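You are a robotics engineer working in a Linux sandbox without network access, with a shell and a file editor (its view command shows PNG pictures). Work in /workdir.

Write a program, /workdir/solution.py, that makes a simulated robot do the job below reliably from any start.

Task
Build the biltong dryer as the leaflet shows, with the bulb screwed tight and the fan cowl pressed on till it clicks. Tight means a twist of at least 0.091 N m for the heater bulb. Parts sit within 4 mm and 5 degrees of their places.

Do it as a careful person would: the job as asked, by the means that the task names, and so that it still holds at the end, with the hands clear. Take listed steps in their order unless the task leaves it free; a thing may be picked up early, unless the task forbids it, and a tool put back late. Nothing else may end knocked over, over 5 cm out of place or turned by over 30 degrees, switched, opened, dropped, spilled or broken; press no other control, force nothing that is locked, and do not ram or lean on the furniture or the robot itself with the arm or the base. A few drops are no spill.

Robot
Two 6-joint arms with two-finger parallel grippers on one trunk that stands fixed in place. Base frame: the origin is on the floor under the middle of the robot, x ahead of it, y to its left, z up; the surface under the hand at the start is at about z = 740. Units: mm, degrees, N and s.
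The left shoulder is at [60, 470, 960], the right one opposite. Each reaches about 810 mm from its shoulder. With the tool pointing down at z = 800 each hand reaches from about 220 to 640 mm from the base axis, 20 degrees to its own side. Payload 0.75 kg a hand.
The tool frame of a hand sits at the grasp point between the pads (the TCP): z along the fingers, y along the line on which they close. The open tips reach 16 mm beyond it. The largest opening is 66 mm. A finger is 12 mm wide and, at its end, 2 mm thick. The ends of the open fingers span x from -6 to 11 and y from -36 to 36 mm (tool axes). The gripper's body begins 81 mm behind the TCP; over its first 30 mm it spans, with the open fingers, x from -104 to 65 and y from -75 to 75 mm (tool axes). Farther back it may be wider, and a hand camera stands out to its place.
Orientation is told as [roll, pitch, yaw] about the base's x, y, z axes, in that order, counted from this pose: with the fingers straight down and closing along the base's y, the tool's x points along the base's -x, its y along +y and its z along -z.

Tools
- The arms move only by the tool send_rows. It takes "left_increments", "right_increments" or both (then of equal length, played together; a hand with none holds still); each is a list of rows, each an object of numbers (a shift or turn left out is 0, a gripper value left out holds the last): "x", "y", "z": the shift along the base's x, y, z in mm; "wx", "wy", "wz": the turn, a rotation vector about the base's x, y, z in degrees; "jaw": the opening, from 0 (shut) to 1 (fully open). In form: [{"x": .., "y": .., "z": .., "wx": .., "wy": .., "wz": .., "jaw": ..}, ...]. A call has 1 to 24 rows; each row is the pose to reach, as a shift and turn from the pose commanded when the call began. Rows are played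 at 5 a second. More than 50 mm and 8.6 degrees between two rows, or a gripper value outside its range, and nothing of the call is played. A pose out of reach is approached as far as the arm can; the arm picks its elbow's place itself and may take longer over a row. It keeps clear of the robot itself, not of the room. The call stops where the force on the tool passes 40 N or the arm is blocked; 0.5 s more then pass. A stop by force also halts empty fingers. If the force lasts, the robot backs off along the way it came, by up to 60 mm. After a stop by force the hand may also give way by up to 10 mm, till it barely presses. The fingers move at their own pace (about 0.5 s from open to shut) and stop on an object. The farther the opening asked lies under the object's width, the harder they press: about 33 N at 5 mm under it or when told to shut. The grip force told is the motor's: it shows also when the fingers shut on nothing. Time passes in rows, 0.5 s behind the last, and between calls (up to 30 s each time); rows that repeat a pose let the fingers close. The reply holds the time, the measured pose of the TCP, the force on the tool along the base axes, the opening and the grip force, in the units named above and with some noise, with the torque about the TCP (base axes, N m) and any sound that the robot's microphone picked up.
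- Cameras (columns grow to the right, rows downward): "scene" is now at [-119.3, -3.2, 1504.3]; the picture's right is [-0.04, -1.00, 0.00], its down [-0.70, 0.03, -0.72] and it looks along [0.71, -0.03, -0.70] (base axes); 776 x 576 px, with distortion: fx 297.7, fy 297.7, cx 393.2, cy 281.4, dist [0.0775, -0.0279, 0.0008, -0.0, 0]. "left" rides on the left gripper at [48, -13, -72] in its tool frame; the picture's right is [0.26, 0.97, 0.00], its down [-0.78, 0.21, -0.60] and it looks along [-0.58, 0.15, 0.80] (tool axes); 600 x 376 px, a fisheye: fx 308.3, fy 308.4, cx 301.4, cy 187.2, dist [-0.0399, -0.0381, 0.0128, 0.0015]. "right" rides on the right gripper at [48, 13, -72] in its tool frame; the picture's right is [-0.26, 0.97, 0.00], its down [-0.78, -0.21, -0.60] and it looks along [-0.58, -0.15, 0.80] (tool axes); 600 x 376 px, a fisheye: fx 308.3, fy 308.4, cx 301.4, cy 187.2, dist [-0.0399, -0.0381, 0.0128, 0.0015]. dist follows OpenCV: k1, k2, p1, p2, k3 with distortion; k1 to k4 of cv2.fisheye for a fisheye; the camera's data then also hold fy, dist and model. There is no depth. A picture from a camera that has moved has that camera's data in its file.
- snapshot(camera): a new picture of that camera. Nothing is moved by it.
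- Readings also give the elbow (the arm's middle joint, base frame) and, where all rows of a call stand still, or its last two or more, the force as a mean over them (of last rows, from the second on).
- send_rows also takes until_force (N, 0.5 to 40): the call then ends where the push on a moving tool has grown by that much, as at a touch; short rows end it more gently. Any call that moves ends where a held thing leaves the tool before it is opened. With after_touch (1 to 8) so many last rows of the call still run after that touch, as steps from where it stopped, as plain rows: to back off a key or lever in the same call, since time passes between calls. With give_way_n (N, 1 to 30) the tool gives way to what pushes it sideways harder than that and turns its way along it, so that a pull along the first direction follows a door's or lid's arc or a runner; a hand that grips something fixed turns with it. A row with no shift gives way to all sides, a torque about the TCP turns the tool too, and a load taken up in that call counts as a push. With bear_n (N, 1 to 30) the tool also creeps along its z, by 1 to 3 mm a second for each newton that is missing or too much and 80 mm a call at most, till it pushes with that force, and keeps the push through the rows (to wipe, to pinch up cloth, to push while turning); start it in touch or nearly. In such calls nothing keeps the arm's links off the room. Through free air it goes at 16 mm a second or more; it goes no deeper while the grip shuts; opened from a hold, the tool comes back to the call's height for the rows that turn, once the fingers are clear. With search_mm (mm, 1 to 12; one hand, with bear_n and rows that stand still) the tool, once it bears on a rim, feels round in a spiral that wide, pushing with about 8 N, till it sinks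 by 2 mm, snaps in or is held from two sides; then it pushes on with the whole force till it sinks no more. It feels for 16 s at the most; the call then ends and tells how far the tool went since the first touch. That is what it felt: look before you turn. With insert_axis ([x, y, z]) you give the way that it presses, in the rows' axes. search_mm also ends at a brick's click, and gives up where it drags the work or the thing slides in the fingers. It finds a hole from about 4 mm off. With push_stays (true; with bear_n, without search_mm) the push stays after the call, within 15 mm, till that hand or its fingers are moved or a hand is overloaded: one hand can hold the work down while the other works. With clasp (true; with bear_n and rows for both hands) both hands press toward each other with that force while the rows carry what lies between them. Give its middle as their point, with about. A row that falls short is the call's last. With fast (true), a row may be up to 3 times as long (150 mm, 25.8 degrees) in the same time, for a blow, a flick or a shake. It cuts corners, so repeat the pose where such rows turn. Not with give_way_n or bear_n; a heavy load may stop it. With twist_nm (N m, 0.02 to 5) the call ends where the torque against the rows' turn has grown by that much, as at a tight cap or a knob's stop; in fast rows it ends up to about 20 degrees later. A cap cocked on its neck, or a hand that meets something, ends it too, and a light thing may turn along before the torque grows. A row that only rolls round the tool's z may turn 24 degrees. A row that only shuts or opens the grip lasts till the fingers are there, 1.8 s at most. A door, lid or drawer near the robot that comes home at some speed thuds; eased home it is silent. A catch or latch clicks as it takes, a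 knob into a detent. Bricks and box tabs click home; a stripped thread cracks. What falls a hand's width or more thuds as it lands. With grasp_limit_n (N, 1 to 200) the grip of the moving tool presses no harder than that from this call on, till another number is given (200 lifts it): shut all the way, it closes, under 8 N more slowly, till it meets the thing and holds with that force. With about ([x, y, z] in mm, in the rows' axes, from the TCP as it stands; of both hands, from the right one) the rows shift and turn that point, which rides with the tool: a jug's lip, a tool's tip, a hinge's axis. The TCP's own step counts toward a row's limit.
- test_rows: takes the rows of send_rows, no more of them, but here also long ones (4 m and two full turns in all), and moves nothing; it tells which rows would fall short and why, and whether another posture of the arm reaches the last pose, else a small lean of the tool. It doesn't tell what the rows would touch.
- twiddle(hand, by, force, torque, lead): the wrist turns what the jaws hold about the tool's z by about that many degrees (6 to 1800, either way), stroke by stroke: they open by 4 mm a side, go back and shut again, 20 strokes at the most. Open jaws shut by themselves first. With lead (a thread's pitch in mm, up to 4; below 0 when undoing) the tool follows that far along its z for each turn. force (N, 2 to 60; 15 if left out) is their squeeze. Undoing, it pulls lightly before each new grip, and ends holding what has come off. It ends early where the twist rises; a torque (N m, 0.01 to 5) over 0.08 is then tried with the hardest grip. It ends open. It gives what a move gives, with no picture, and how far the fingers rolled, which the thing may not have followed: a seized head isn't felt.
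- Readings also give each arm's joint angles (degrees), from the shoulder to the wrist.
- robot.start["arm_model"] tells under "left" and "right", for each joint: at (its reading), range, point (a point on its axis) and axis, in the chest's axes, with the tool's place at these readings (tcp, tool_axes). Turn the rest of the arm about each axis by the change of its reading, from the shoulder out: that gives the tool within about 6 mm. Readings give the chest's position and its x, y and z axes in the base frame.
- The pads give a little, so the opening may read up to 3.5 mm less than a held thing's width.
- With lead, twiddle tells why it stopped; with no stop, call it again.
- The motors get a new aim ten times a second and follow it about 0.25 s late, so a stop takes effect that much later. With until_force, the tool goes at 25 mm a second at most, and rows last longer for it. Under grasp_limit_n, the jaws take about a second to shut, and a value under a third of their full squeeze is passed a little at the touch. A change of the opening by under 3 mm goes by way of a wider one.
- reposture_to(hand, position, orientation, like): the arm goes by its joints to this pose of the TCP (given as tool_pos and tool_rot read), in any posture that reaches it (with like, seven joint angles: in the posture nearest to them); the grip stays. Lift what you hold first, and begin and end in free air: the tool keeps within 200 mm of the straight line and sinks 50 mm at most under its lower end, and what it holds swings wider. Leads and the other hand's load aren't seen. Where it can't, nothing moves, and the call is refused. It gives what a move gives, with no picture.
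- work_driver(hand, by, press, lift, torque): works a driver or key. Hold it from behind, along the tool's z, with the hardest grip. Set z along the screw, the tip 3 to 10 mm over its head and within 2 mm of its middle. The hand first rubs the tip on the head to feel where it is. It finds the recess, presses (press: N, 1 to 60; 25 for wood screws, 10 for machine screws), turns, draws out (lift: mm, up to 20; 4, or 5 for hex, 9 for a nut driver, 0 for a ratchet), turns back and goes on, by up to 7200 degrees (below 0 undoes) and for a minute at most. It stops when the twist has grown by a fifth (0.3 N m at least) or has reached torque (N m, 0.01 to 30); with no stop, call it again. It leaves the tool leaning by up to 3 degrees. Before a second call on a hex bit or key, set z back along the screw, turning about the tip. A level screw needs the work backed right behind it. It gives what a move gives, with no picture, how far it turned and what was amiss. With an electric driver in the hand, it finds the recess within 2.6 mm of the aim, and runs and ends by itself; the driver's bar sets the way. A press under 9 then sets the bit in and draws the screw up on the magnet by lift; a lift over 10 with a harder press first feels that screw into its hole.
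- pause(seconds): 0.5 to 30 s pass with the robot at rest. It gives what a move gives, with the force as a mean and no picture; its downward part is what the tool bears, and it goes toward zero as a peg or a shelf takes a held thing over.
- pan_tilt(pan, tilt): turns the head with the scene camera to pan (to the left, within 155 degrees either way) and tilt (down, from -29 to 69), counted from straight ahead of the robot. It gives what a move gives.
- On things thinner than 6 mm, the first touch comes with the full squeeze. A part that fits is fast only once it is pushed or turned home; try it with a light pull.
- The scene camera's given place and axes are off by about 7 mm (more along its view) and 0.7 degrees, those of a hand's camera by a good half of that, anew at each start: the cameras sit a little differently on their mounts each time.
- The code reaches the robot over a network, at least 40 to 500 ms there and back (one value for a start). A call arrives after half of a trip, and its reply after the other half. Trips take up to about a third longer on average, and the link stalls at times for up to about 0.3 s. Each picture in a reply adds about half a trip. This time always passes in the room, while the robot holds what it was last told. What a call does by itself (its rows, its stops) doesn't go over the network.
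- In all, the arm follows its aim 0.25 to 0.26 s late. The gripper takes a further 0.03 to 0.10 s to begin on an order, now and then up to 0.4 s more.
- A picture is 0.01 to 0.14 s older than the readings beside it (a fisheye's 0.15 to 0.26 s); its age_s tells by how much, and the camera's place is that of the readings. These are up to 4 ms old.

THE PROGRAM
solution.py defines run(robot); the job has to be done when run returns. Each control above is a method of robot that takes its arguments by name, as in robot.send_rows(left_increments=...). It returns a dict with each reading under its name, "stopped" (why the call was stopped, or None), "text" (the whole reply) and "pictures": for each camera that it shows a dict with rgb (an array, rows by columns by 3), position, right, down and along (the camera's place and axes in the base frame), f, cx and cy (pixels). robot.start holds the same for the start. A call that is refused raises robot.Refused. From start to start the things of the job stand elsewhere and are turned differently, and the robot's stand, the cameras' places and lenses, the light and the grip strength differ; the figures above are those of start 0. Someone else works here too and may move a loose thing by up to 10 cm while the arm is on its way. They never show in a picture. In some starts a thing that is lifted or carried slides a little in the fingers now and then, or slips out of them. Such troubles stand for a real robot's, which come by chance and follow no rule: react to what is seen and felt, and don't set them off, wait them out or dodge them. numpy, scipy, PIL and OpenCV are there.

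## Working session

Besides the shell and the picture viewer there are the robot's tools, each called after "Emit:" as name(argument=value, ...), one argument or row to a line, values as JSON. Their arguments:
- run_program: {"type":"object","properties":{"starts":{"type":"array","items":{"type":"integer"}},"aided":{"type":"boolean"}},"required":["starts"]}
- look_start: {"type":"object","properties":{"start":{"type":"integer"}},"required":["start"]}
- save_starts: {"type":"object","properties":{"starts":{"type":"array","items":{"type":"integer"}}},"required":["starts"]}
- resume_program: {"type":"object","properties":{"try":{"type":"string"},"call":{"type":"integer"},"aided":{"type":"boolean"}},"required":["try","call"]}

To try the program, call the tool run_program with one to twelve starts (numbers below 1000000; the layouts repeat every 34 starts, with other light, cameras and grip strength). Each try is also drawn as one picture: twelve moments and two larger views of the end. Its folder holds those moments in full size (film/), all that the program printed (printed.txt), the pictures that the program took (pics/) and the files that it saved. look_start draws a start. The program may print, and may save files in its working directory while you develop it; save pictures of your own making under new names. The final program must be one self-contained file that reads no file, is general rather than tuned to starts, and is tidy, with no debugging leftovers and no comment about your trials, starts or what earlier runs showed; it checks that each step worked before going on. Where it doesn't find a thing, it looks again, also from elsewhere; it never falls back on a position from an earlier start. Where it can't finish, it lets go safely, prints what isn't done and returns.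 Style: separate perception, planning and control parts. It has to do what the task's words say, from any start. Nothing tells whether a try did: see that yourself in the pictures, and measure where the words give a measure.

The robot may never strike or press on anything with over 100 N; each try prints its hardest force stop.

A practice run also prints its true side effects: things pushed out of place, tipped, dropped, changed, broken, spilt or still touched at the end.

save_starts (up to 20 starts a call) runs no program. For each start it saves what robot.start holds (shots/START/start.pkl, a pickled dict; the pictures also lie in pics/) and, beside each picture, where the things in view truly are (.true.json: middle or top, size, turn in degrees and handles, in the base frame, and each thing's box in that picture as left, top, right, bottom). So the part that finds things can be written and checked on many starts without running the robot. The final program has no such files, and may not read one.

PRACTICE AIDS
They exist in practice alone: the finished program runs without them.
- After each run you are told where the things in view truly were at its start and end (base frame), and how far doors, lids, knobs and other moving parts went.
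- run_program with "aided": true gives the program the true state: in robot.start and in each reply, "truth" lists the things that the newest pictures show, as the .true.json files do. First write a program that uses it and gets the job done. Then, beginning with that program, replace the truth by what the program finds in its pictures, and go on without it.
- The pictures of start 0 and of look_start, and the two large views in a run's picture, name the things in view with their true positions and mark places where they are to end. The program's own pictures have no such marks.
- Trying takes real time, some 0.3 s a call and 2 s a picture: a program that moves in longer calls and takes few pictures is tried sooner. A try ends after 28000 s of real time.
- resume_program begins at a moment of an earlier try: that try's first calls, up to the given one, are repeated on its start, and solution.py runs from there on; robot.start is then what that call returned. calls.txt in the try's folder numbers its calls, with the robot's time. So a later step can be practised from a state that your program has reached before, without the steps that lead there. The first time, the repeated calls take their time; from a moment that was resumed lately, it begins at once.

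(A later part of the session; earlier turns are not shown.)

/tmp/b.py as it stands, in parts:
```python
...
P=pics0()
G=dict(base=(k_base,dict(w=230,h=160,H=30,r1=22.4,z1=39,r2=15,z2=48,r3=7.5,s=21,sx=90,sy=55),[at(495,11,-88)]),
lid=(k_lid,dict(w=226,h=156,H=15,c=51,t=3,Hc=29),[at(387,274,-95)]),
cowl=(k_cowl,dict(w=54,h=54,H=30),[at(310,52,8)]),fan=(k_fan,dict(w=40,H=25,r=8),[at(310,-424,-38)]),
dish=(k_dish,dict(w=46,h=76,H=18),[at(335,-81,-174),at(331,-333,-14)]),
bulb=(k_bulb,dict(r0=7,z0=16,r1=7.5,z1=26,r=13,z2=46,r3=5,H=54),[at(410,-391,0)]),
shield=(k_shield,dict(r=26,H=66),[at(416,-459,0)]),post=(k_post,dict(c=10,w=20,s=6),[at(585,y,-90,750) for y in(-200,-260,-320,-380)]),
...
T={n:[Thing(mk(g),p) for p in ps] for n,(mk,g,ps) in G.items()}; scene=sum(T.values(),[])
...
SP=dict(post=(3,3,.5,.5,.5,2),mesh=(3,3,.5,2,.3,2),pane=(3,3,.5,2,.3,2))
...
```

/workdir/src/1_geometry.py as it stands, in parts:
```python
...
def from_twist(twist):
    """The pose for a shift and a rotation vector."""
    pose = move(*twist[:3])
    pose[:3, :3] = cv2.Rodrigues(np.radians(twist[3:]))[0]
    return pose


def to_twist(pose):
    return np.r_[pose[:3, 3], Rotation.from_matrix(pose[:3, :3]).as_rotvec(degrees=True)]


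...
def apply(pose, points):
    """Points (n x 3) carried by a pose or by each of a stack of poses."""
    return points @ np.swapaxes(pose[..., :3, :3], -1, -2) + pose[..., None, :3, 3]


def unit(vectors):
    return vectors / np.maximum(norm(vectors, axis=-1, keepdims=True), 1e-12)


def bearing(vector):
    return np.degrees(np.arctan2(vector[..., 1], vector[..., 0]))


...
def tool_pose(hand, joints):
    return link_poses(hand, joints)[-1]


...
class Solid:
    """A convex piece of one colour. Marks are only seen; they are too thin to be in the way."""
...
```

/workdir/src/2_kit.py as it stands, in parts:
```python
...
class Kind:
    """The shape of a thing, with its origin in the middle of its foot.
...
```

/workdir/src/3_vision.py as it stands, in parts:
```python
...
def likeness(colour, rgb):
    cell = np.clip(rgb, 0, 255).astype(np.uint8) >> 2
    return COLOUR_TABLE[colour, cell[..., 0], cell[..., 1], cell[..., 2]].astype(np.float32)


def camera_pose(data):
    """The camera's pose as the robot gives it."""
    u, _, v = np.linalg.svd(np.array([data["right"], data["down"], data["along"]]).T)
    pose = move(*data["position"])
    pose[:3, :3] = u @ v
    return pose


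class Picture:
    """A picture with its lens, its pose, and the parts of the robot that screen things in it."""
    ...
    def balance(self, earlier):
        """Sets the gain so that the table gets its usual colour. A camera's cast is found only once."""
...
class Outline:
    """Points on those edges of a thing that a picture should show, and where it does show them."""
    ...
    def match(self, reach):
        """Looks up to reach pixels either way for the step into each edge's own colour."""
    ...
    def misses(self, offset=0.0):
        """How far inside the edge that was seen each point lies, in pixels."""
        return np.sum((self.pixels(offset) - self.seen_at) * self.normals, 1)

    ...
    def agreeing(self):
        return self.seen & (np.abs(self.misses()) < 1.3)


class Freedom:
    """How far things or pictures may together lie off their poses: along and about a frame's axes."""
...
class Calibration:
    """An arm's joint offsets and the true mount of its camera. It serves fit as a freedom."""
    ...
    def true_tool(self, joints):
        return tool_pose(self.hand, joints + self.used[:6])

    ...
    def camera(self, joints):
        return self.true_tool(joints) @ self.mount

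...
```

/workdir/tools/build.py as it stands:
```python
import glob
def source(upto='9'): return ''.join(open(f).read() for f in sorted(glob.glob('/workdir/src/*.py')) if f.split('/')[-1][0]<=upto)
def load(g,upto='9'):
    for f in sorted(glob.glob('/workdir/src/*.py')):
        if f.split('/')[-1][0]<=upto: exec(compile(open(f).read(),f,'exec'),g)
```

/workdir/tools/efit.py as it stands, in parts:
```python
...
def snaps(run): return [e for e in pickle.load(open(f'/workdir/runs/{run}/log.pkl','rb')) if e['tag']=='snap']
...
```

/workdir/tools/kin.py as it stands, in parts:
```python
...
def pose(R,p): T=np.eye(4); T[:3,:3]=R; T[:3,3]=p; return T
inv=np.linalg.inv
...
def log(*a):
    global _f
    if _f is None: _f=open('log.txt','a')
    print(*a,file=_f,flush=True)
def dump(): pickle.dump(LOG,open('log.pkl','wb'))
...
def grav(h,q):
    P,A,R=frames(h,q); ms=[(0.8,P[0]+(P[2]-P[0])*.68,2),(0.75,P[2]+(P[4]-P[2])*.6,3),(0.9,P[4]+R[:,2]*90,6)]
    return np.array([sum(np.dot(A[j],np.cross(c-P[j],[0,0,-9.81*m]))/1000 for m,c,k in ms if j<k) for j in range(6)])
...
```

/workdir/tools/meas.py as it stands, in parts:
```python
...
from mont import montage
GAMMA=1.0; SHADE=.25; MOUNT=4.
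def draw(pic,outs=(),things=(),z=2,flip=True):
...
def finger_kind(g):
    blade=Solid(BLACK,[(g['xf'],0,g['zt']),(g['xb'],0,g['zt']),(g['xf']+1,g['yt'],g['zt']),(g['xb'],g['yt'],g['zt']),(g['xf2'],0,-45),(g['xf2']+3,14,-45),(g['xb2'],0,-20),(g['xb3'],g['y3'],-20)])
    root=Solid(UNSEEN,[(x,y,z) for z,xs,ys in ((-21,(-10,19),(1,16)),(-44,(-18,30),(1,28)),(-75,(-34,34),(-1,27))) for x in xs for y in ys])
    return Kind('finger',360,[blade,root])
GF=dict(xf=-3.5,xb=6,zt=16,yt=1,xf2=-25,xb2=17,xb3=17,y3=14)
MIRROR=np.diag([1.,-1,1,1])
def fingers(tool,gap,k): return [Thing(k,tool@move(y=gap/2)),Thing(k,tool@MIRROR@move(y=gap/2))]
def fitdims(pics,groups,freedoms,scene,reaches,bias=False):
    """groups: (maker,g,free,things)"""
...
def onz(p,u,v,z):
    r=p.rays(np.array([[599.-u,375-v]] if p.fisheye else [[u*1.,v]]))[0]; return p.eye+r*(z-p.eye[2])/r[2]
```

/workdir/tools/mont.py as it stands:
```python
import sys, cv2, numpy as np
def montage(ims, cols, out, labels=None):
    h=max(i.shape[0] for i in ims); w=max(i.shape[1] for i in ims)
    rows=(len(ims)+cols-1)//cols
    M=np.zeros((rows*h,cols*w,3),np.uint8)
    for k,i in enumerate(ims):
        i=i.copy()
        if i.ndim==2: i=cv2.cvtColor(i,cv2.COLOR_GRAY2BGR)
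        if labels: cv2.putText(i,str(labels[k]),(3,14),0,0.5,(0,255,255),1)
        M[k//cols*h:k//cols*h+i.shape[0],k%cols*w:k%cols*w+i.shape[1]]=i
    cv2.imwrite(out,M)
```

View /workdir/view/m1.png

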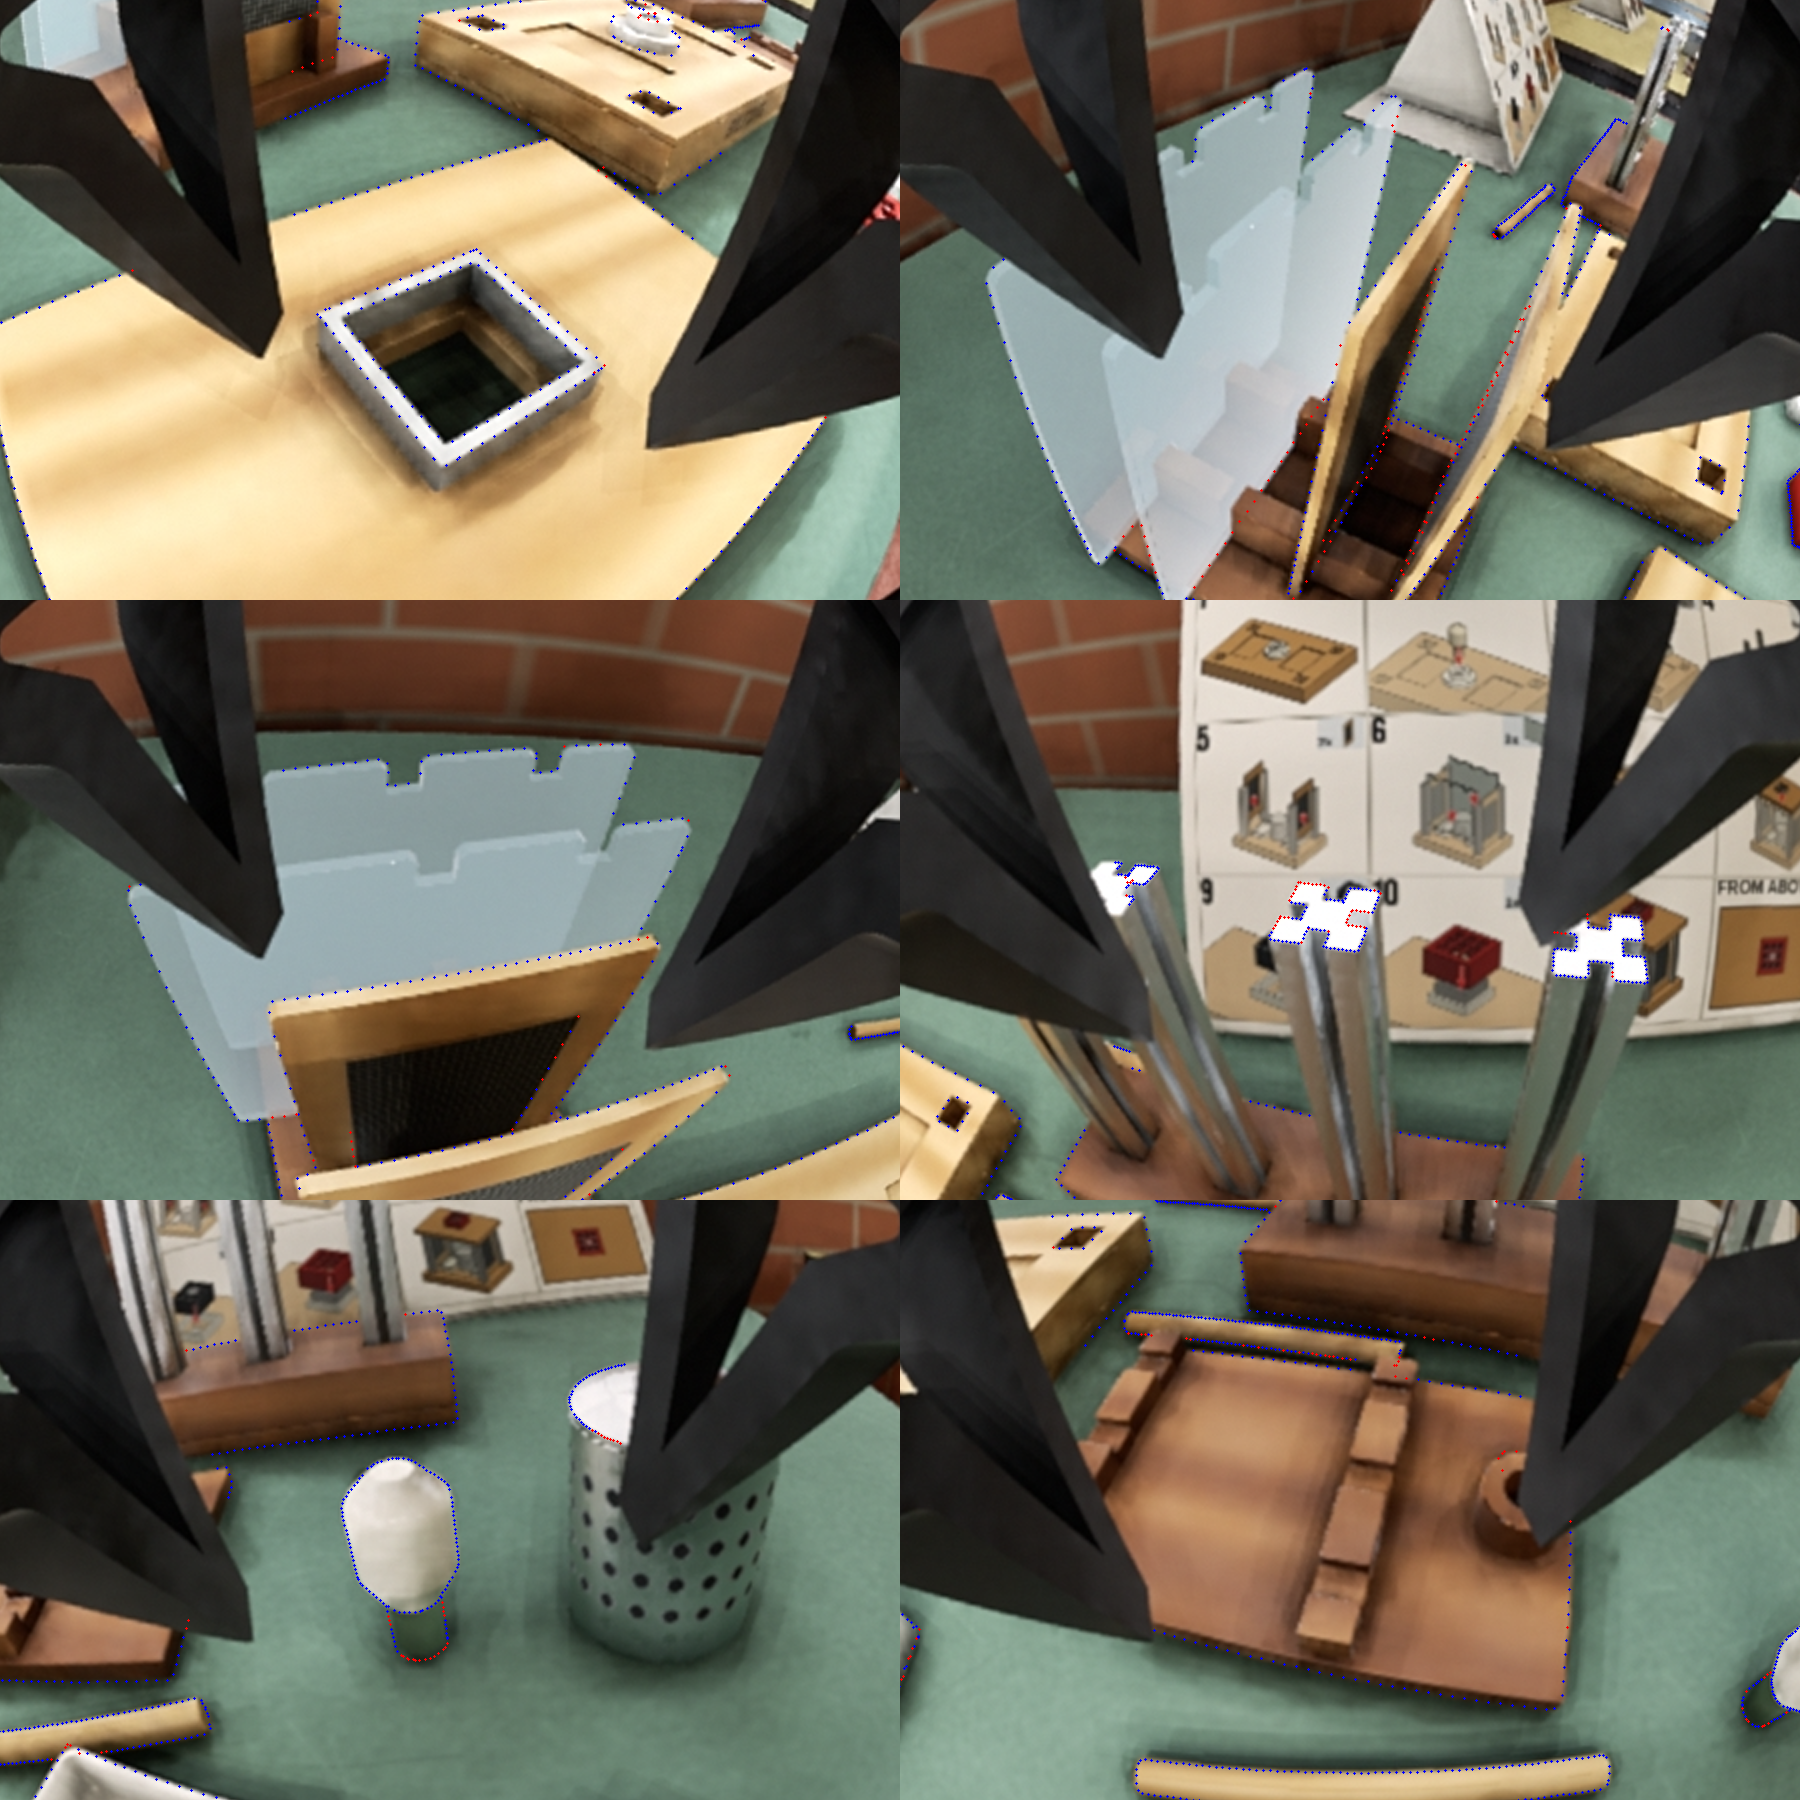

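```bash
cd /workdir && cat >> /tmp/b.py <<'E'
def restore():
    a,b,c=pickle.load(open('/workdir/view/fit0.pkl','rb'))
    for n in G:
        G[n][1].update(b[n][0]); K=G[n][0](G[n][1])
        for t,p in zip(T[n],b[n][1]): t.pose=p; t.kind=K
    for h in c: CAL[h].used,CAL[h].mount=c[h]
    for p in P: p.pose=CAL[p.camera].camera(p.joints); p.screens=fingers(CAL[p.camera].true_tool(p.joints),66.2,finger_kind(GF))
    return list(CAL.values())+[Freedom([p],p.pose,[.3]*3+[.05]*3) for p in P]+[Freedom([t],t.pose,SP.get(n,(5,5,.05,.02,.02,3))) for n in T for t in T[n]]
FREE=dict(base='H r1 z1 r2 z2 r3 s w h',lid='H c t Hc w h',cowl='w H',fan='w H r',dish='w h H',bulb='r H',shield='r H',post='c w s',stand='w h H',rack='w H',tray='w h H',mesh='w H mw m0 m1',pane='w H zn n p',rod='r l')
E
cp /tmp/b.py tools/meas0.py
cat > /tmp/a.py <<'E'
exec(open('/tmp/b.py').read())
for GAMMA,SHADE in eval(sys.argv[1]):
    FR=restore(); gr=[(G[n][0],G[n][1],FREE[n].split(),T[n]) for n in 'base lid cowl fan post rod mesh'.split()]
    print(GAMMA,SHADE); outs=fitdims(P,gr,FR,scene,[2,2],True)
    print(np.array([f.used for f in FR[2:2+len(P)]]).std(0),[ '%s %.2f'%(n,np.median(abs(np.concatenate([o.misses()[o.seen] for o in outs if o.thing in T[n]])))) for n in 'base lid cowl fan post rod mesh'.split()])
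E
python /tmp/a.py "[(1,.25),(1.6,.25),(2.2,.25)]" > /tmp/o1 & python /tmp/a.py "[(1.6,.05),(1.6,.1),(1.6,.6)]" >/tmp/o2; wait; cat /tmp/o1 /tmp/o2 | sed 's/([0-9.]*)//g'
```

```text
1 0.25
med 0.222 bias -0.31 H=30.78 r1=22.36 z1=39.59 r2=16.46 z2=47.47 r3=7.51 s=20.97 w=229.45 h=159.65 H=16.61 c=49.97 t=3.89 Hc=28.41 w=226.02 h=156.00 w=57.88 H=30.03 w=38.46 H=24.37 r=7.31 c=10.17 w=19.81 s=5.12 r=4.87 l=120.45 w=97.66 H=164.93 mw=65.96 m0=27.34 m1=137.59
[0.31 0.25 0.25 0.04 0.04 0.04] ['base 0.26', 'lid 0.21', 'cowl 0.21', 'fan 0.30', 'post 0.26', 'rod 0.22', 'mesh 0.29']
1.6 0.25
med 0.211 bias 0.08 H=30.75 r1=22.27 z1=39.51 r2=16.29 z2=47.52 r3=7.49 s=20.87 w=229.35 h=159.42 H=16.47 c=49.82 t=3.89 Hc=28.41 w=225.93 h=155.97 w=57.57 H=30.06 w=38.37 H=24.20 r=7.34 c=10.21 w=19.77 s=5.08 r=4.68 l=120.77 w=97.70 H=165.14 mw=65.97 m0=27.33 m1=137.59
[0.31 0.25 0.27 0.03 0.04 0.04] ['base 0.20', 'lid 0.15', 'cowl 0.15', 'fan 0.23', 'post 0.23', 'rod 0.30', 'mesh 0.22']
2.2 0.25
med 0.284 bias 0.29 H=30.68 r1=22.20 z1=39.38 r2=16.17 z2=47.48 r3=7.53 s=20.87 w=229.16 h=159.22 H=16.20 c=49.66 t=3.82 Hc=28.27 w=225.82 h=155.94 w=57.36 H=29.91 w=38.35 H=24.21 r=7.33 c=10.16 w=19.68 s=5.14 r=4.61 l=120.77 w=97.70 H=165.18 mw=65.97 m0=27.29 m1=137.58
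[0.31 0.26 0.29 0.03 0.03 0.04] ['base 0.27', 'lid 0.21', 'cowl 0.27', 'fan 0.29', 'post 0.26', 'rod 0.43', 'mesh 0.29']
1.6 0.05
med 0.220 bias 0.05 H=30.62 r1=22.29 z1=39.54 r2=16.44 z2=47.41 r3=7.45 s=20.80 w=229.39 h=159.56 H=16.38 c=49.87 t=3.90 Hc=28.27 w=225.99 h=155.97 w=57.67 H=30.15 w=38.40 H=24.18 r=7.32 c=10.21 w=19.86 s=5.11 r=4.68 l=120.73 w=97.60 H=164.92 mw=65.87 m0=27.25 m1=137.42
[0.32 0.25 0.28 0.03 0.03 0.04] ['base 0.20', 'lid 0.17', 'cowl 0.16', 'fan 0.26', 'post 0.21', 'rod 0.34', 'mesh 0.23']
1.6 0.1
med 0.213 bias 0.06 H=30.64 r1=22.30 z1=39.50 r2=16.34 z2=47.43 r3=7.44 s=20.81 w=229.40 h=159.54 H=16.40 c=49.86 t=3.90 Hc=28.31 w=225.97 h=155.97 w=57.64 H=30.08 w=38.39 H=24.19 r=7.33 c=10.21 w=19.84 s=5.11 r=4.69 l=120.73 w=97.62 H=165.01 mw=65.88 m0=27.28 m1=137.46
[0.32 0.25 0.27 0.03 0.03 0.04] ['base 0.20', 'lid 0.16', 'cowl 0.14', 'fan 0.26', 'post 0.22', 'rod 0.32', 'mesh 0.22']
1.6 0.6
med 0.240 bias 0.14 H=30.93 r1=22.31 z1=39.56 r2=16.29 z2=47.67 r3=7.57 s=20.95 w=229.20 h=159.11 H=16.50 c=49.80 t=3.88 Hc=28.51 w=225.82 h=155.93 w=57.58 H=30.08 w=38.35 H=24.27 r=7.35 c=10.20 w=19.68 s=5.08 r=4.67 l=120.63 w=97.80 H=165.09 mw=66.29 m0=27.34 m1=137.77
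[0.3  0.26 0.26 0.04 0.04 0.04] ['base 0.24', 'lid 0.17', 'cowl 0.18', 'fan 0.24', 'post 0.28', 'rod 0.29', 'mesh 0.27']
```

```bash
cd /workdir && sed -i 's/GAMMA=1.0; SHADE=.25/GAMMA=1.5; SHADE=.12/' tools/meas.py && cat > /tmp/a.py <<'E'
exec(open('/tmp/b.py').read())
from scipy.optimize import least_squares
FR=restore(); FR=[Freedom([p],p.pose,[5]*3+[2]*3) for p in P]+FR[2+len(P):]
gr=[(G[n][0],G[n][1],[k for k in FREE[n].split() if n!='lid' or k not in 'wh'],T[n]) for n in G]
outs=fitdims(P,gr,FR,scene,[3,2,2])
pickle.dump([(p.camera,p.joints,p.pose,f.covariance) for p,f in zip(P,FR)],open('/tmp/cams.pkl','wb'))
pickle.dump(([p.pose for p in P],{n:(G[n][1],[t.pose for t in T[n]]) for n in G},{h:(c.used,c.mount) for h,c in CAL.items()}),open('view/fit0.pkl','wb'))
for n in 'base lid post mesh pane rod dish shield'.split(): print(n,[np.round(t.pose[:3,3]-p[:3,3],1) for t,p in zip(T[n],G[n][2])])
E
python /tmp/a.py | sed 's/([0-9.]*)//g'; cat > /tmp/c.py <<'E'
exec(open('/workdir/tools/meas.py').read())
from scipy.optimize import least_squares
D=pickle.load(open('/tmp/cams.pkl','rb'))
for h in HANDS:
    d=[e for e in D if e[0]==h]; M=Calibration(h).given_mount; Gv=[kin.grav(h,e[1]) for e in d]; Wt=[np.linalg.cholesky(inv(e[3]+np.diag([.1]*3+[.01]*3)**2)).T for e in d]; qm=np.mean([e[1] for e in d],0)
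    for name,sd in dict(plain=[1e-3]*18,world=[3]*3+[.3]*3+[1e-3]*12,grav=[3]*3+[.3]*3+[1]*6+[1e-3]*6,gain=[3]*3+[.3]*3+[1e-3]*6+[1]*6,both=[3]*3+[.3]*3+[1]*12).items():
        sd=np.r_[[3]*6,[4]*3,[.4]*3,sd]
        def err(x): return np.array([to_twist(inv(e[2])@from_twist(x[12:18])@tool_pose(h,e[1]+x[:6]+x[18:24]*g+x[24:30]*(e[1]-qm)/100)@from_twist(x[6:12])@M) for e,g in zip(d,Gv)])
        r=least_squares(lambda x:np.r_[np.concatenate([w@v for w,v in zip(Wt,err(x*sd))]),x],np.zeros(30)); x=r.x*sd
        print(h,name,'%.0f'%(2*r.cost),len(d)*6,np.median(abs(err(x)),0),x[:6],x[12:][sd[12:]>.01])
E
python /tmp/c.py
```

```text
med 0.231 bias 0.00 H=30.37 r1=22.28 z1=39.34 r2=16.32 z2=47.18 r3=7.46 s=20.86 w=229.57 h=159.63 H=16.06 c=49.80 t=3.89 Hc=28.20 w=57.67 H=30.15 w=38.23 H=24.07 r=7.30 w=45.23 h=73.85 H=17.55 r=12.76 H=53.59 r=27.23 H=60.86 c=10.21 w=19.81 s=5.11 w=239.72 h=78.33 H=32.20 w=139.93 H=12.24 w=163.60 h=111.11 H=8.34 w=97.61 H=165.13 mw=65.93 m0=27.19 m1=137.46 w=168.14 H=165.14 zn=154.18 n=11.73 p=50.07 r=4.63 l=120.67
base [array([-1.6,  0.7,  0.4])]
lid [array([-2.8,  0.1, -0.1])]
post [array([-0. ,  0.7, -1.6]), array([ 0.2,  1.2, -1.2]), array([ 0.8,  1.2, -1.3]), array([-0.5, -0.1, -1.4])]
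mesh [array([-2.4,  1.7, -0.6]), array([-2.5,  2.4, -1.9])]
pane [array([-1.4,  1.7, -0.8]), array([-1.8,  1.3, -0.8])]
rod [array([-0.8,  1.2, -0.1]), array([-0.7,  1.2, -0.1]), array([-0.4,  0.1, -0.1])]
dish [array([-1.1,  0.5,  0. ]), array([-0.2,  0.2,  0.1])]
shield [array([-0.3,  0.8,  0. ])]
left plain 487 144 [0.48 0.56 0.36 0.1  0.07 0.04] [-1.64 -0.18 -0.05  4.21  1.09 -1.48] []
left world 239 144 [0.35 0.29 0.2  0.07 0.05 0.03] [-1.49  0.22 -0.4   4.08  1.17 -1.37] [-0.84 -2.55  2.01 -0.28  0.07  0.06]
left grav 221 144 [0.35 0.21 0.24 0.07 0.05 0.03] [-1.5   0.02 -0.1   4.09  1.15 -1.39] [-0.91 -2.42  1.72 -0.25  0.09  0.06  0.    0.01 -0.06 -0.13 -0.08  0.  ]
left gain 229 144 [0.38 0.23 0.23 0.07 0.06 0.03] [-1.5   0.12 -0.31  4.08  1.17 -1.37] [-0.73 -2.61  2.05 -0.28  0.07  0.05  0.08  0.15  0.06 -0.02 -0.02 -0.05]
left both 216 144 [0.34 0.2  0.23 0.06 0.05 0.03] [-1.5  -0.43  0.1   4.09  1.22 -1.38] [-0.82 -2.52  0.76 -0.26  0.09  0.06  0.    0.05 -0.1  -0.29 -0.13 -0.    0.11 -0.28 -0.05 -0.19 -0.1  -0.06]
right plain 232 120 [0.28 0.63 0.38 0.07 0.09 0.05] [-0.22 -0.01 -0.08  0.6   0.15 -1.3 ] []
right world 180 120 [0.6  0.41 0.25 0.08 0.06 0.05] [ 0.05 -0.18 -0.09  0.59  0.16 -1.14] [-0.81 -3.49 -2.62 -0.12  0.15 -0.1 ]
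right grav 159 120 [0.63 0.34 0.24 0.05 0.06 0.04] [ 0.07 -0.02 -0.04  0.58  0.17 -1.12] [-0.75 -4.01 -2.72 -0.13  0.14 -0.1   0.    0.   -0.06 -0.35 -0.01  0.  ]
right gain 158 120 [0.68 0.3  0.31 0.07 0.09 0.06] [ 0.1  -0.24 -0.09  0.59  0.22 -1.1 ] [-0.73 -4.09 -2.81 -0.13  0.16 -0.1  -0.06  0.28  0.05  0.01 -0.22 -0.01]
right both 135 120 [0.57 0.28 0.34 0.03 0.07 0.04] [ 0.04  0.66  0.08  0.6  -0.05 -1.14] [-0.54 -3.89 -3.43 -0.15  0.14 -0.08  0.   -0.13  0.04 -0.2  -0.55  0.   -0.03  0.56 -0.57  0.11 -0.55  0.03]
```

```bash
cd /workdir && cat > /tmp/a.py <<'E'
exec(open('/tmp/b.py').read())
restore()
from scipy.optimize import least_squares
# per-picture fingers: emulate by placing every picture far apart
pics=[];ths=[];FR=[];FK=finger_kind(GF);grp=[]
def add(h,datas,gaps,mount,sd):
    mem=[]
    for d,gap in zip(datas,gaps):
        p=Picture(h,d,camera_pose(d),[]); p.balance(None); p.pose=mount.copy(); p.screens=fingers(np.eye(4),gap,FK); pics.append(p); mem.append(p); ths.extend(p.screens)
    f=Freedom(mem,mount,sd); FR.append(f); return f
for run in ('007_start6','007_start7','007_start19','007_start14'):
    S=efit.snaps(run); S=S[:3]+[s for s in S if s['name']=='jaw'][:4]; h=S[0]['h']
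    add(h,[s['pic'] for s in S],[min(s['rep'][h+'_finger_gap'],99) if s['name']=='jaw' else 66.2 for s in S],Calibration(h).given_mount,[4]*3+[.35]*3)
S=efit.snaps('006_start0')
for h,I in (('left',(0,1,9)),('right',(18,23,24))): add(h,[S[i]['pic'] for i in I],[66.2]*3,CAL[h].mount,[.4]*3+[.2]*3)
for s in range(1,34):
    st=pickle.load(open(f'shots/{s}/start.pkl','rb'))
    for h in HANDS: add(h,[st['pictures'][h]],[66.2],Calibration(h).given_mount,[4]*3+[.35]*3)
fit0=fit
def fit(pics_,things,frs,scene,reaches):
    outs=[]
    for f in frs:
        if len(f.members)==1 or reaches[0]>5: fit0(f.members[:1],f.members[0].screens,[f],[],reaches)
        for p in f.members:
            for t in p.screens: o=Outline(p,t,[]); o.match(reaches[-1]); outs.append(o)
    return outs
fit(pics,ths,FR,[],[40,25,12])
outs=fitdims(pics,[(finger_kind,GF,'xf xb zt yt xf2 xb3 y3'.split(),ths)],FR,[],[12,8,5,3,2,2])
print(np.array([f.used for f in FR[:6]])); U=np.array([f.used for f in FR[6:]]); print(U.mean(0),U.std(0),abs(U).max(0))
q=np.array([np.concatenate([o.agreeing() for o in outs if o.picture is p]).mean() for p in pics]); print(q)
montage([draw(pics[i],outs,pics[i].screens*(k%2),z=1) for k,i in enumerate([0,4,5,6,25,27]+list(np.argsort(q)[:3]))],3,'view/m1.png')
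E
time python /tmp/a.py
```

```text
med 0.192 bias -0.00 xf=-1.20(0.25) xb=8.91(0.25) zt=17.59(0.15) yt=1.45(0.07) xf2=-11.75(0.24) xb3=18.29(0.25) y3=11.70(0.16)
[[ 4.61 -0.69  0.71  0.65 -1.87 -0.13]
 [ 5.48  0.05 -3.3   0.93 -1.42 -0.35]
 [ 3.29  1.66 -5.68  1.12 -1.75 -0.44]
 [-4.02  0.54 -6.02  0.97  2.04  0.43]
 [ 1.59  0.74  0.91  0.24 -0.95 -0.12]
 [-2.82  0.39  0.16  0.35  0.89  0.58]]
[-0.01  0.15  0.04  0.38  0.   -0.02] [3.52 2.01 4.67 0.35 1.64 0.5 ] [ 6.78  4.33 11.79  0.98  2.38  1.09]
[0.93 0.94 0.99 0.53 0.38 0.27 0.38 0.95 0.99 1.   0.58 0.46 0.32 0.47 0.9  0.97 0.98 0.6  0.36 0.35 0.47 0.96 0.97 0.99 0.55 0.41 0.43 0.35 0.96 0.91 0.95 0.88 0.86
 0.86 0.92 0.98 0.93 0.98 0.98 0.89 0.93 0.98 0.95 0.97 0.97 0.98 0.9  0.95 0.96 0.96 0.99 0.95 0.96 0.99 0.95 0.92 0.96 0.89 0.99 0.99 0.98 0.94 0.98 1.   0.93 0.95
 0.92 0.97 0.99 0.99 0.95 0.9  0.98 0.9  0.95 0.98 0.96 0.91 0.98 0.99 0.95 0.98 0.99 0.96 0.97 0.96 0.98 0.99 0.82 0.95 0.95 0.89 0.98 0.96 1.   0.98 0.98 1.   0.89
 0.97]
real	0m8.595s
user	0m7.675s
sys	0m0.503s
```

View /workdir/view/m1.png

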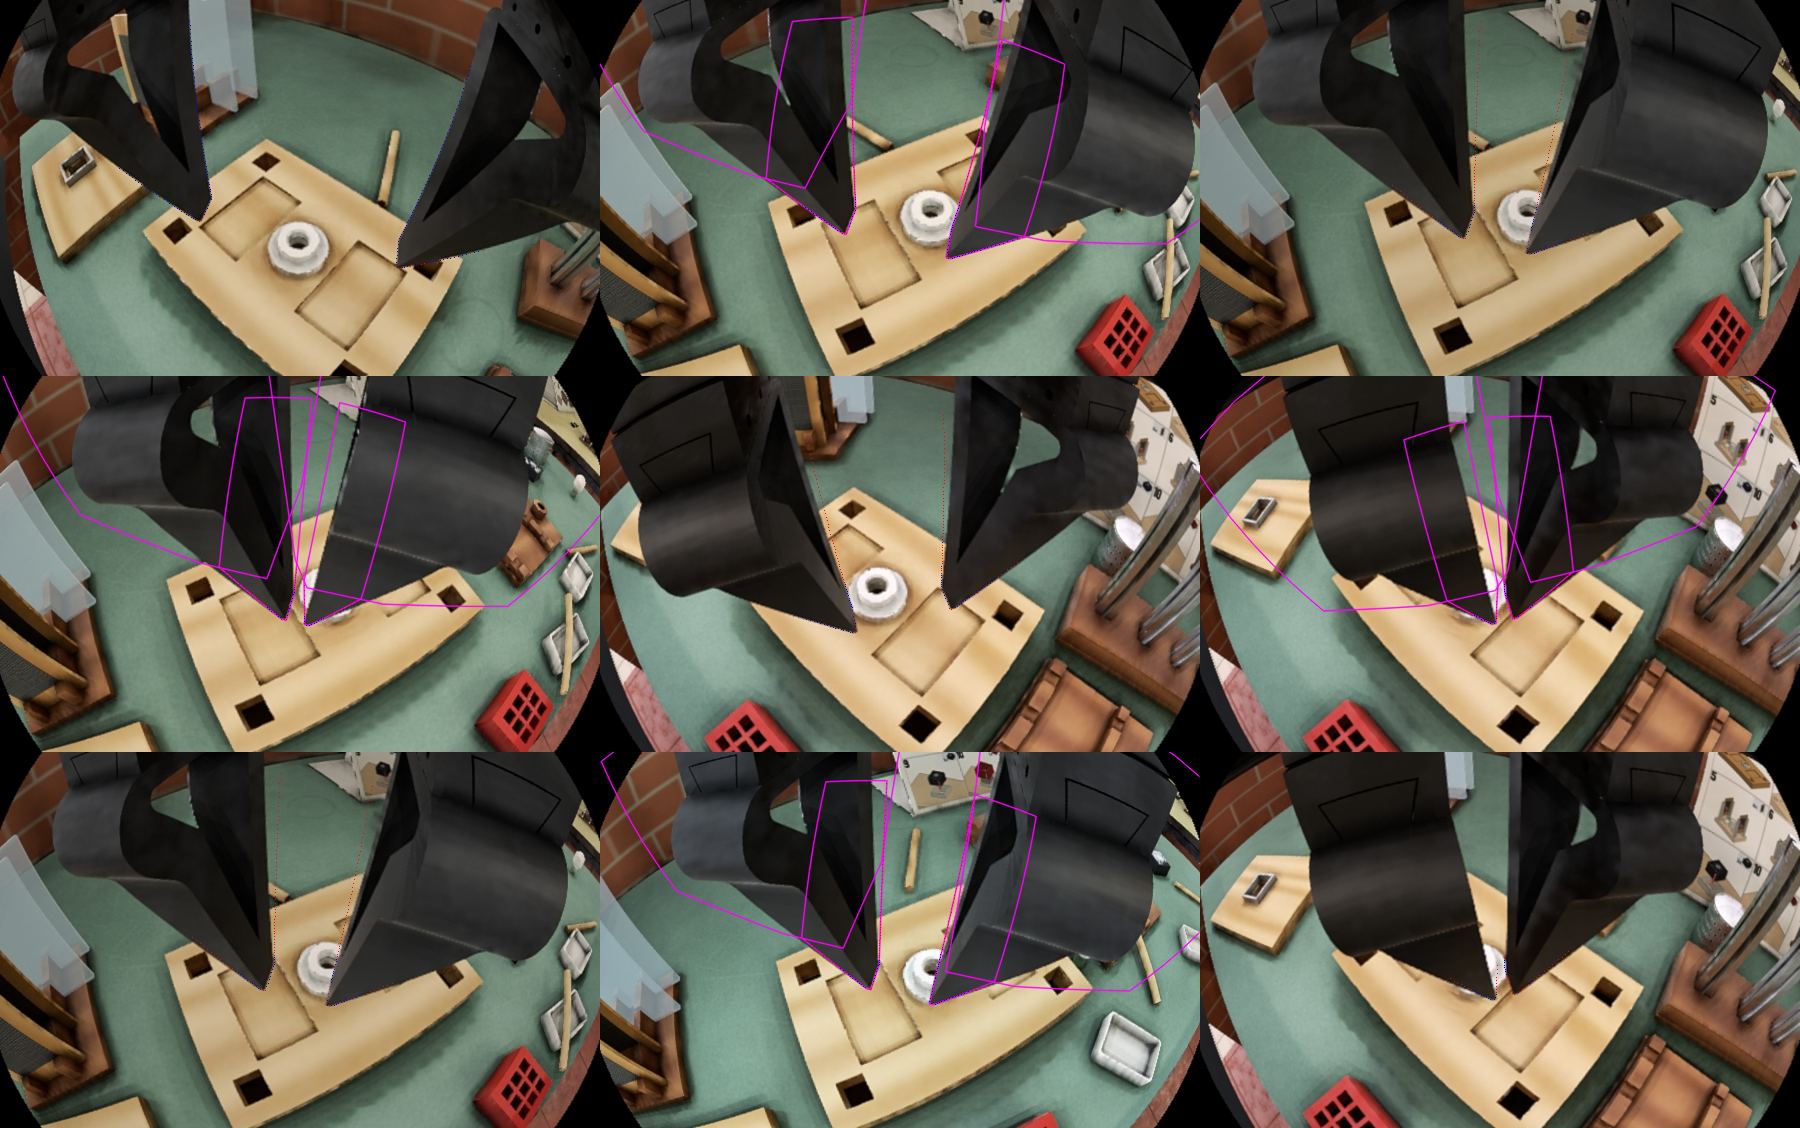

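```bash
cd /workdir && python - <<'E'
s=open('/workdir/tools/meas.py').read()
a=s.index("    blade=Solid"); b=s.index("    return Kind('finger'")
s=s[:a]+"""    blade=Solid(BLACK,[(g['xf'],g['y0'],g['zt']),(g['xb'],g['y0'],g['zb']),(g['xf']+1,g['yt'],g['zt']),(g['xb'],g['yt'],g['zb']),(g['xf2'],g['yf2'],-45),(g['xf2']+3,18,-45),(g['xb3'],g['yb2'],-20),(g['xb3'],g['y3'],-20)])
    root=Solid(UNSEEN,[(x,y,z) for z,xs,ys in ((-21,(-10,18),(4,13)),(-44,(-18,29),(7,26)),(-75,(-30,30),(9,27))) for x in xs for y in ys])
"""+s[b:]
s=s.replace("GF=dict(xf=-3.5,xb=6,zt=16,yt=1,xf2=-25,xb2=17,xb3=17,y3=14)","GF=dict(xf=-2.5,xb=8,zt=16,zb=16,y0=0,yt=1.5,xf2=-21,yf2=5.5,yb2=3.3,xb3=18,y3=12)")
open('/workdir/tools/meas.py','w').write(s)
E
sed -i "s/'xf xb zt yt xf2 xb3 y3'/'xf xb zt zb y0 yt xf2 yf2 yb2 xb3 y3'/; s/print(q)/print(q[:34],q[34:].min())/" /tmp/a.py; python /tmp/a.py
```

```text
med 0.110 bias -0.00 xf=-1.11(0.25) xb=8.93(0.25) zt=16.93(0.14) zb=16.90(0.14) y0=0.03(0.02) yt=1.89(0.06) xf2=-23.26(0.25) yf2=6.12(0.03) yb2=4.00(0.11) xb3=16.31(0.25) y3=17.91(0.12)
[[ 1.34 -1.63  0.21  0.04 -0.16  0.26]
 [ 2.47 -1.38 -4.11  0.01  0.09 -0.05]
 [-0.76  0.27 -6.37  0.24  0.25  0.01]
 [-0.11 -1.08 -6.96 -0.05  0.12  0.02]
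 [-0.7   0.57  0.15 -0.01  0.13  0.2 ]
 [-0.5   0.17 -0.38  0.17 -0.21  0.21]]
[-0.05 -0.38 -0.6  -0.05  0.03 -0.01] [2.24 2.28 4.94 0.19 0.22 0.22] [ 4.45  5.32 11.86  0.46  0.57  0.55]
[0.94 0.93 0.97 0.96 0.97 0.94 0.99 0.94 0.95 0.97 0.97 0.96 0.97 0.97 0.91 0.94 0.95 0.97 0.94 0.87 0.97 0.92 0.96 0.93 0.94 0.96 0.78 0.85 0.97 0.95 0.97 0.97 0.96
 0.94] 0.8481675392670157
```

View /workdir/view/m1.png

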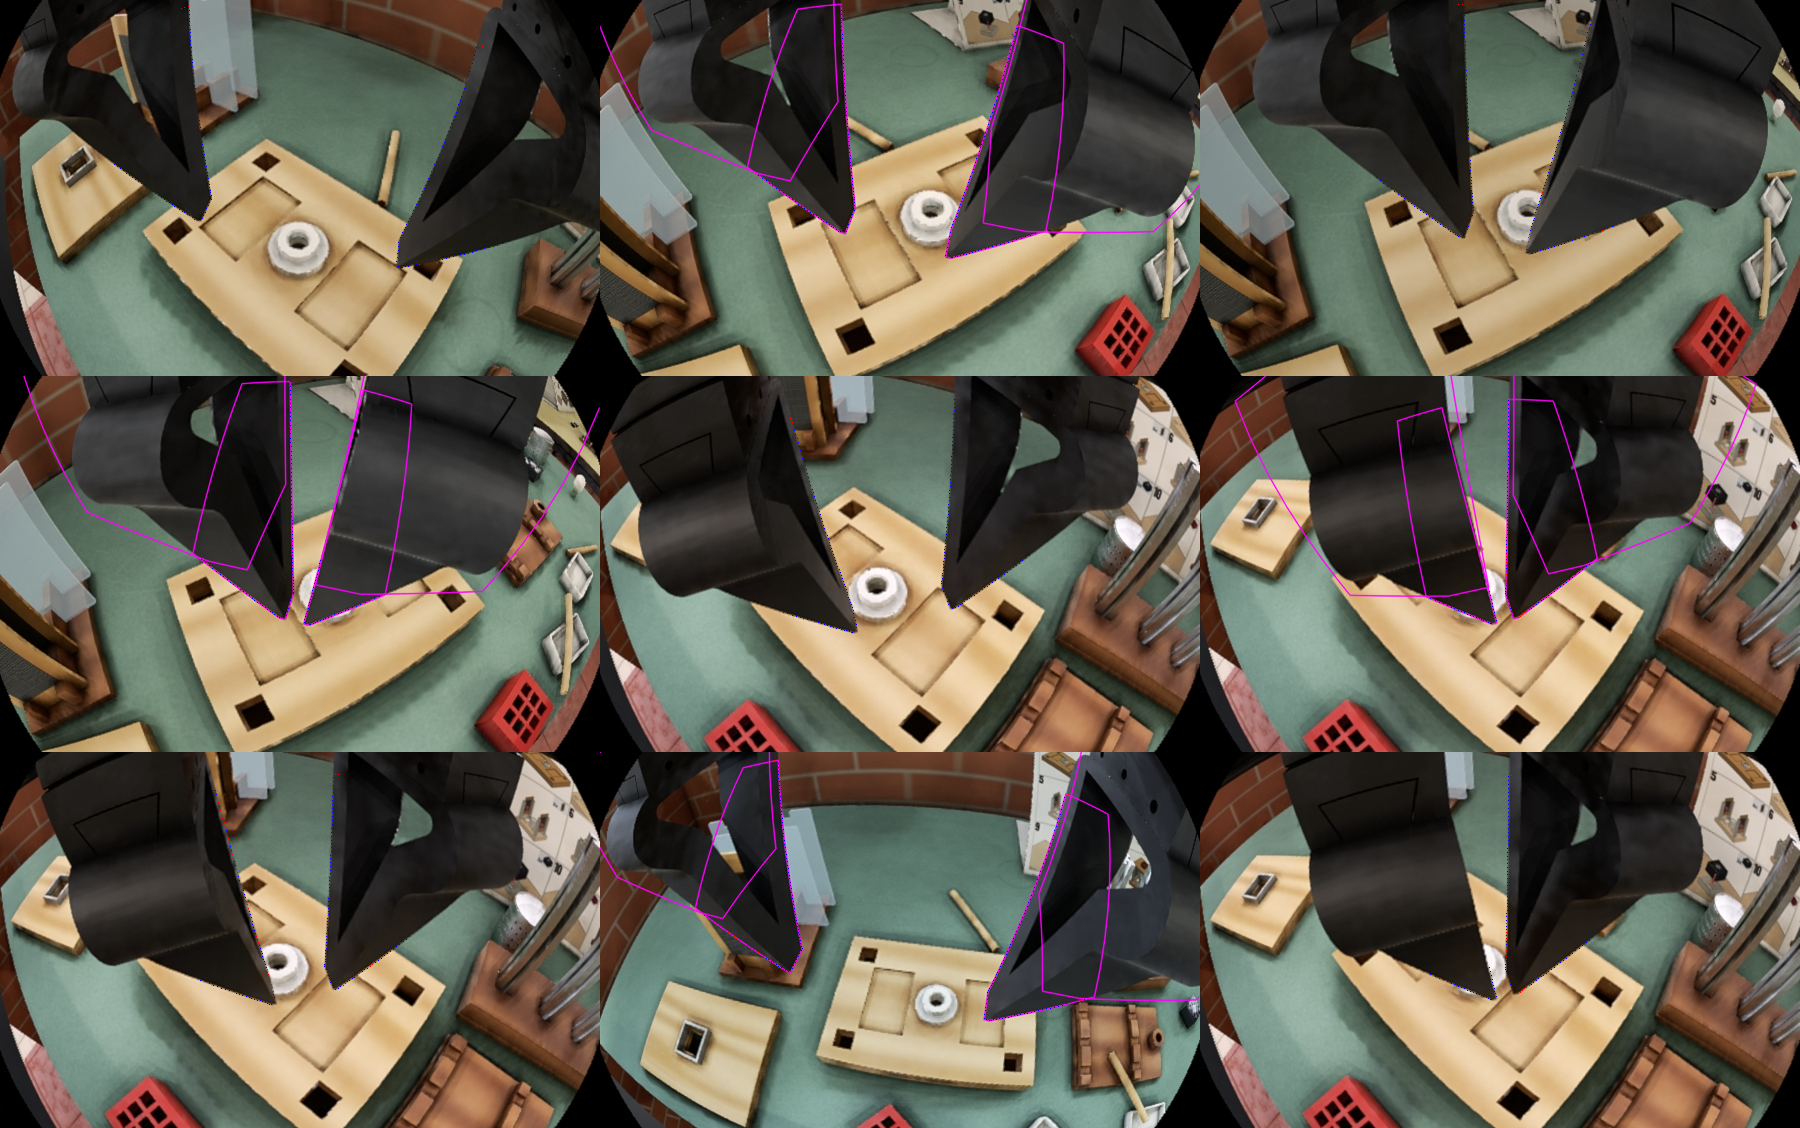

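```bash
cd /workdir && sed -i "s/^GF=dict.*/GF=dict(xf=-1.1,xb=8.9,zt=16.9,zb=16.9,y0=0,yt=1.9,xf2=-23.26,yf2=6.12,yb2=4,xb3=16.3,y3=17.9)/" tools/meas.py && cat > /tmp/a.py <<'E'
exec(open('/tmp/b.py').read())
restore()
L=pickle.load(open('/workdir/runs/008_start0/log.pkl','rb')); d=[e for e in L if e['tag']=='scene'][0]['pic']
p=Picture('scene',d,camera_pose(d),[]); p.balance(None); f=Freedom([p],p.pose,[7,7,12,.7,.7,.7]); outs=fit([p],scene,[f],scene,[8,5,3,2]); print(f.used)
def tri(*obs):
    A=np.zeros((3,3)); b=np.zeros(3)
    for q,u,v in obs:
        r=unit(onz(q,u,v,0)-q.eye); M=np.eye(3)-np.outer(r,r); A+=M; b+=M@q.eye
    return np.linalg.solve(A,b)
s=lambda u,v:(p,100+(u+.5)/3-.5,150+(v+.5)/3-.5)
a,b=onz(*s(981,369),742),onz(*s(1298,329),742); print(a,b,norm(a-b),bearing(b-a))
print('TL',tri(s(966,117),(P[16],217,22)),'foot',onz(*s(943,281),740),onz(P[6],308,55+50,740))
print('table',onz(*s(65,755),740),onz(*s(1570,688),740),onz(*s(375,252),740))
for z in (800,833,860): print(z,onz(*s(600,765),z),onz(*s(1300,735),z),onz(*s(1640,725),z))
Tt=inv(T['tray'][0].pose)
print([apply(Tt,x) for x in (tri((P[21],168,128),(P[23],262,24)),tri((P[22],288,260),(P[23],172,82)),onz(P[22],322,134,760),onz(P[22],205,120,760))])
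Tt=inv(T['rack'][0].pose)
print([apply(Tt,x) for x in (tri((P[7],256,256),(P[4],267,293)),tri((P[7],380,277),(P[4],329,294)),T['mesh'][0].pose[:3,3],T['pane'][1].pose[:3,3])])
from scipy.optimize import least_squares
R=[]
for k in range(34):
    d=pickle.load(open(f'shots/{k}/start.pkl','rb'))['pictures']['scene']; q=Picture('scene',d,camera_pose(d),[]); q.balance(None)
    col=likeness(BLACK,q.rgb[:,300:480]*q.gain).mean(1); l=q.rgb[:,380:400].mean((1,2)); r=(q.rgb[:,380:400]*q.gain).mean(1); r=r[:,2]-r[:,0]*1.0
    v=570
    while likeness(BLACK,(q.rgb[v,380:400]*q.gain).mean(0))>.5 and l[v]>25: v-=1
    R.append((q.eye[0],q.eye[2],onz(q,390,v,833)[0]))
print(np.array(R).T)
montage([draw(p,outs,z=2)],1,'view/m1.png')
E
python /tmp/a.py
```

```text
[10.79  5.92 -2.84 -0.26  0.36  0.09]
[ 685.11 -176.72  742.  ] [ 743.79 -593.44  742.  ] 420.8272733057512 -81.98569878312799
TL [ 828.44 -154.66 1004.11] foot [ 868.57 -146.24  740.  ] [ 859.59 -182.84  740.  ]
table [246.62 647.   740.  ] [ 251.16 -645.75  740.  ] [960.75 649.55 740.  ]
800 [184.45 188.9  800.  ] [ 187.06 -363.58  800.  ] [ 189.61 -631.42  800.  ]
833 [169.86 179.37 833.  ] [ 172.35 -347.14  833.  ] [ 174.77 -602.39  833.  ]
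860 [157.92 171.58 860.  ] [ 160.31 -333.69  860.  ] [ 162.63 -578.64  860.  ]
[array([[63.16,  4.09, 20.41]]), array([[ 17.05, -47.49,  19.34]]), array([[16.65, 47.05, 19.9 ]]), array([[-72.87,  46.97,  19.92]])]
[array([[-30.3 , -75.78,  47.74]]), array([[ 27.24, -75.32,  46.57]]), array([[  0.03, -64.  ,  13.26]]), array([[ 0.12, 56.46, 13.08]])]
[[-119.3  -126.1  -124.1  -135.5  -119.9  -126.8  -125.4  -129.2  -133.2  -127.5  -121.3  -131.   -125.1  -122.3  -127.1  -121.5  -123.7  -123.3  -132.4  -126.7
  -127.8  -135.7  -128.3  -130.7  -118.8  -123.6  -125.6  -123.4  -122.9  -137.   -130.7  -128.   -130.   -123.3 ]
 [1504.3  1495.1  1497.9  1483.2  1504.1  1493.1  1495.6  1490.5  1486.6  1492.2  1501.2  1489.3  1495.4  1501.6  1492.9  1500.6  1502.2  1497.8  1486.6  1493.4
  1493.3  1483.5  1491.7  1489.2  1505.1  1499.5  1494.7  1498.1  1498.6  1482.1  1488.7  1491.8  1489.2  1498.7 ]
 [ 188.59  165.11  182.1  -275.78  171.52 -165.53  181.1   185.42  180.27   86.98  181.79  170.04  172.3   180.49  166.97  179.37  185.44  198.63  181.73  176.3
   177.71 -216.71  184.78  176.97  171.79  171.83  179.9   186.3   184.63 -166.6   164.53  187.75  177.56  175.89]]
```

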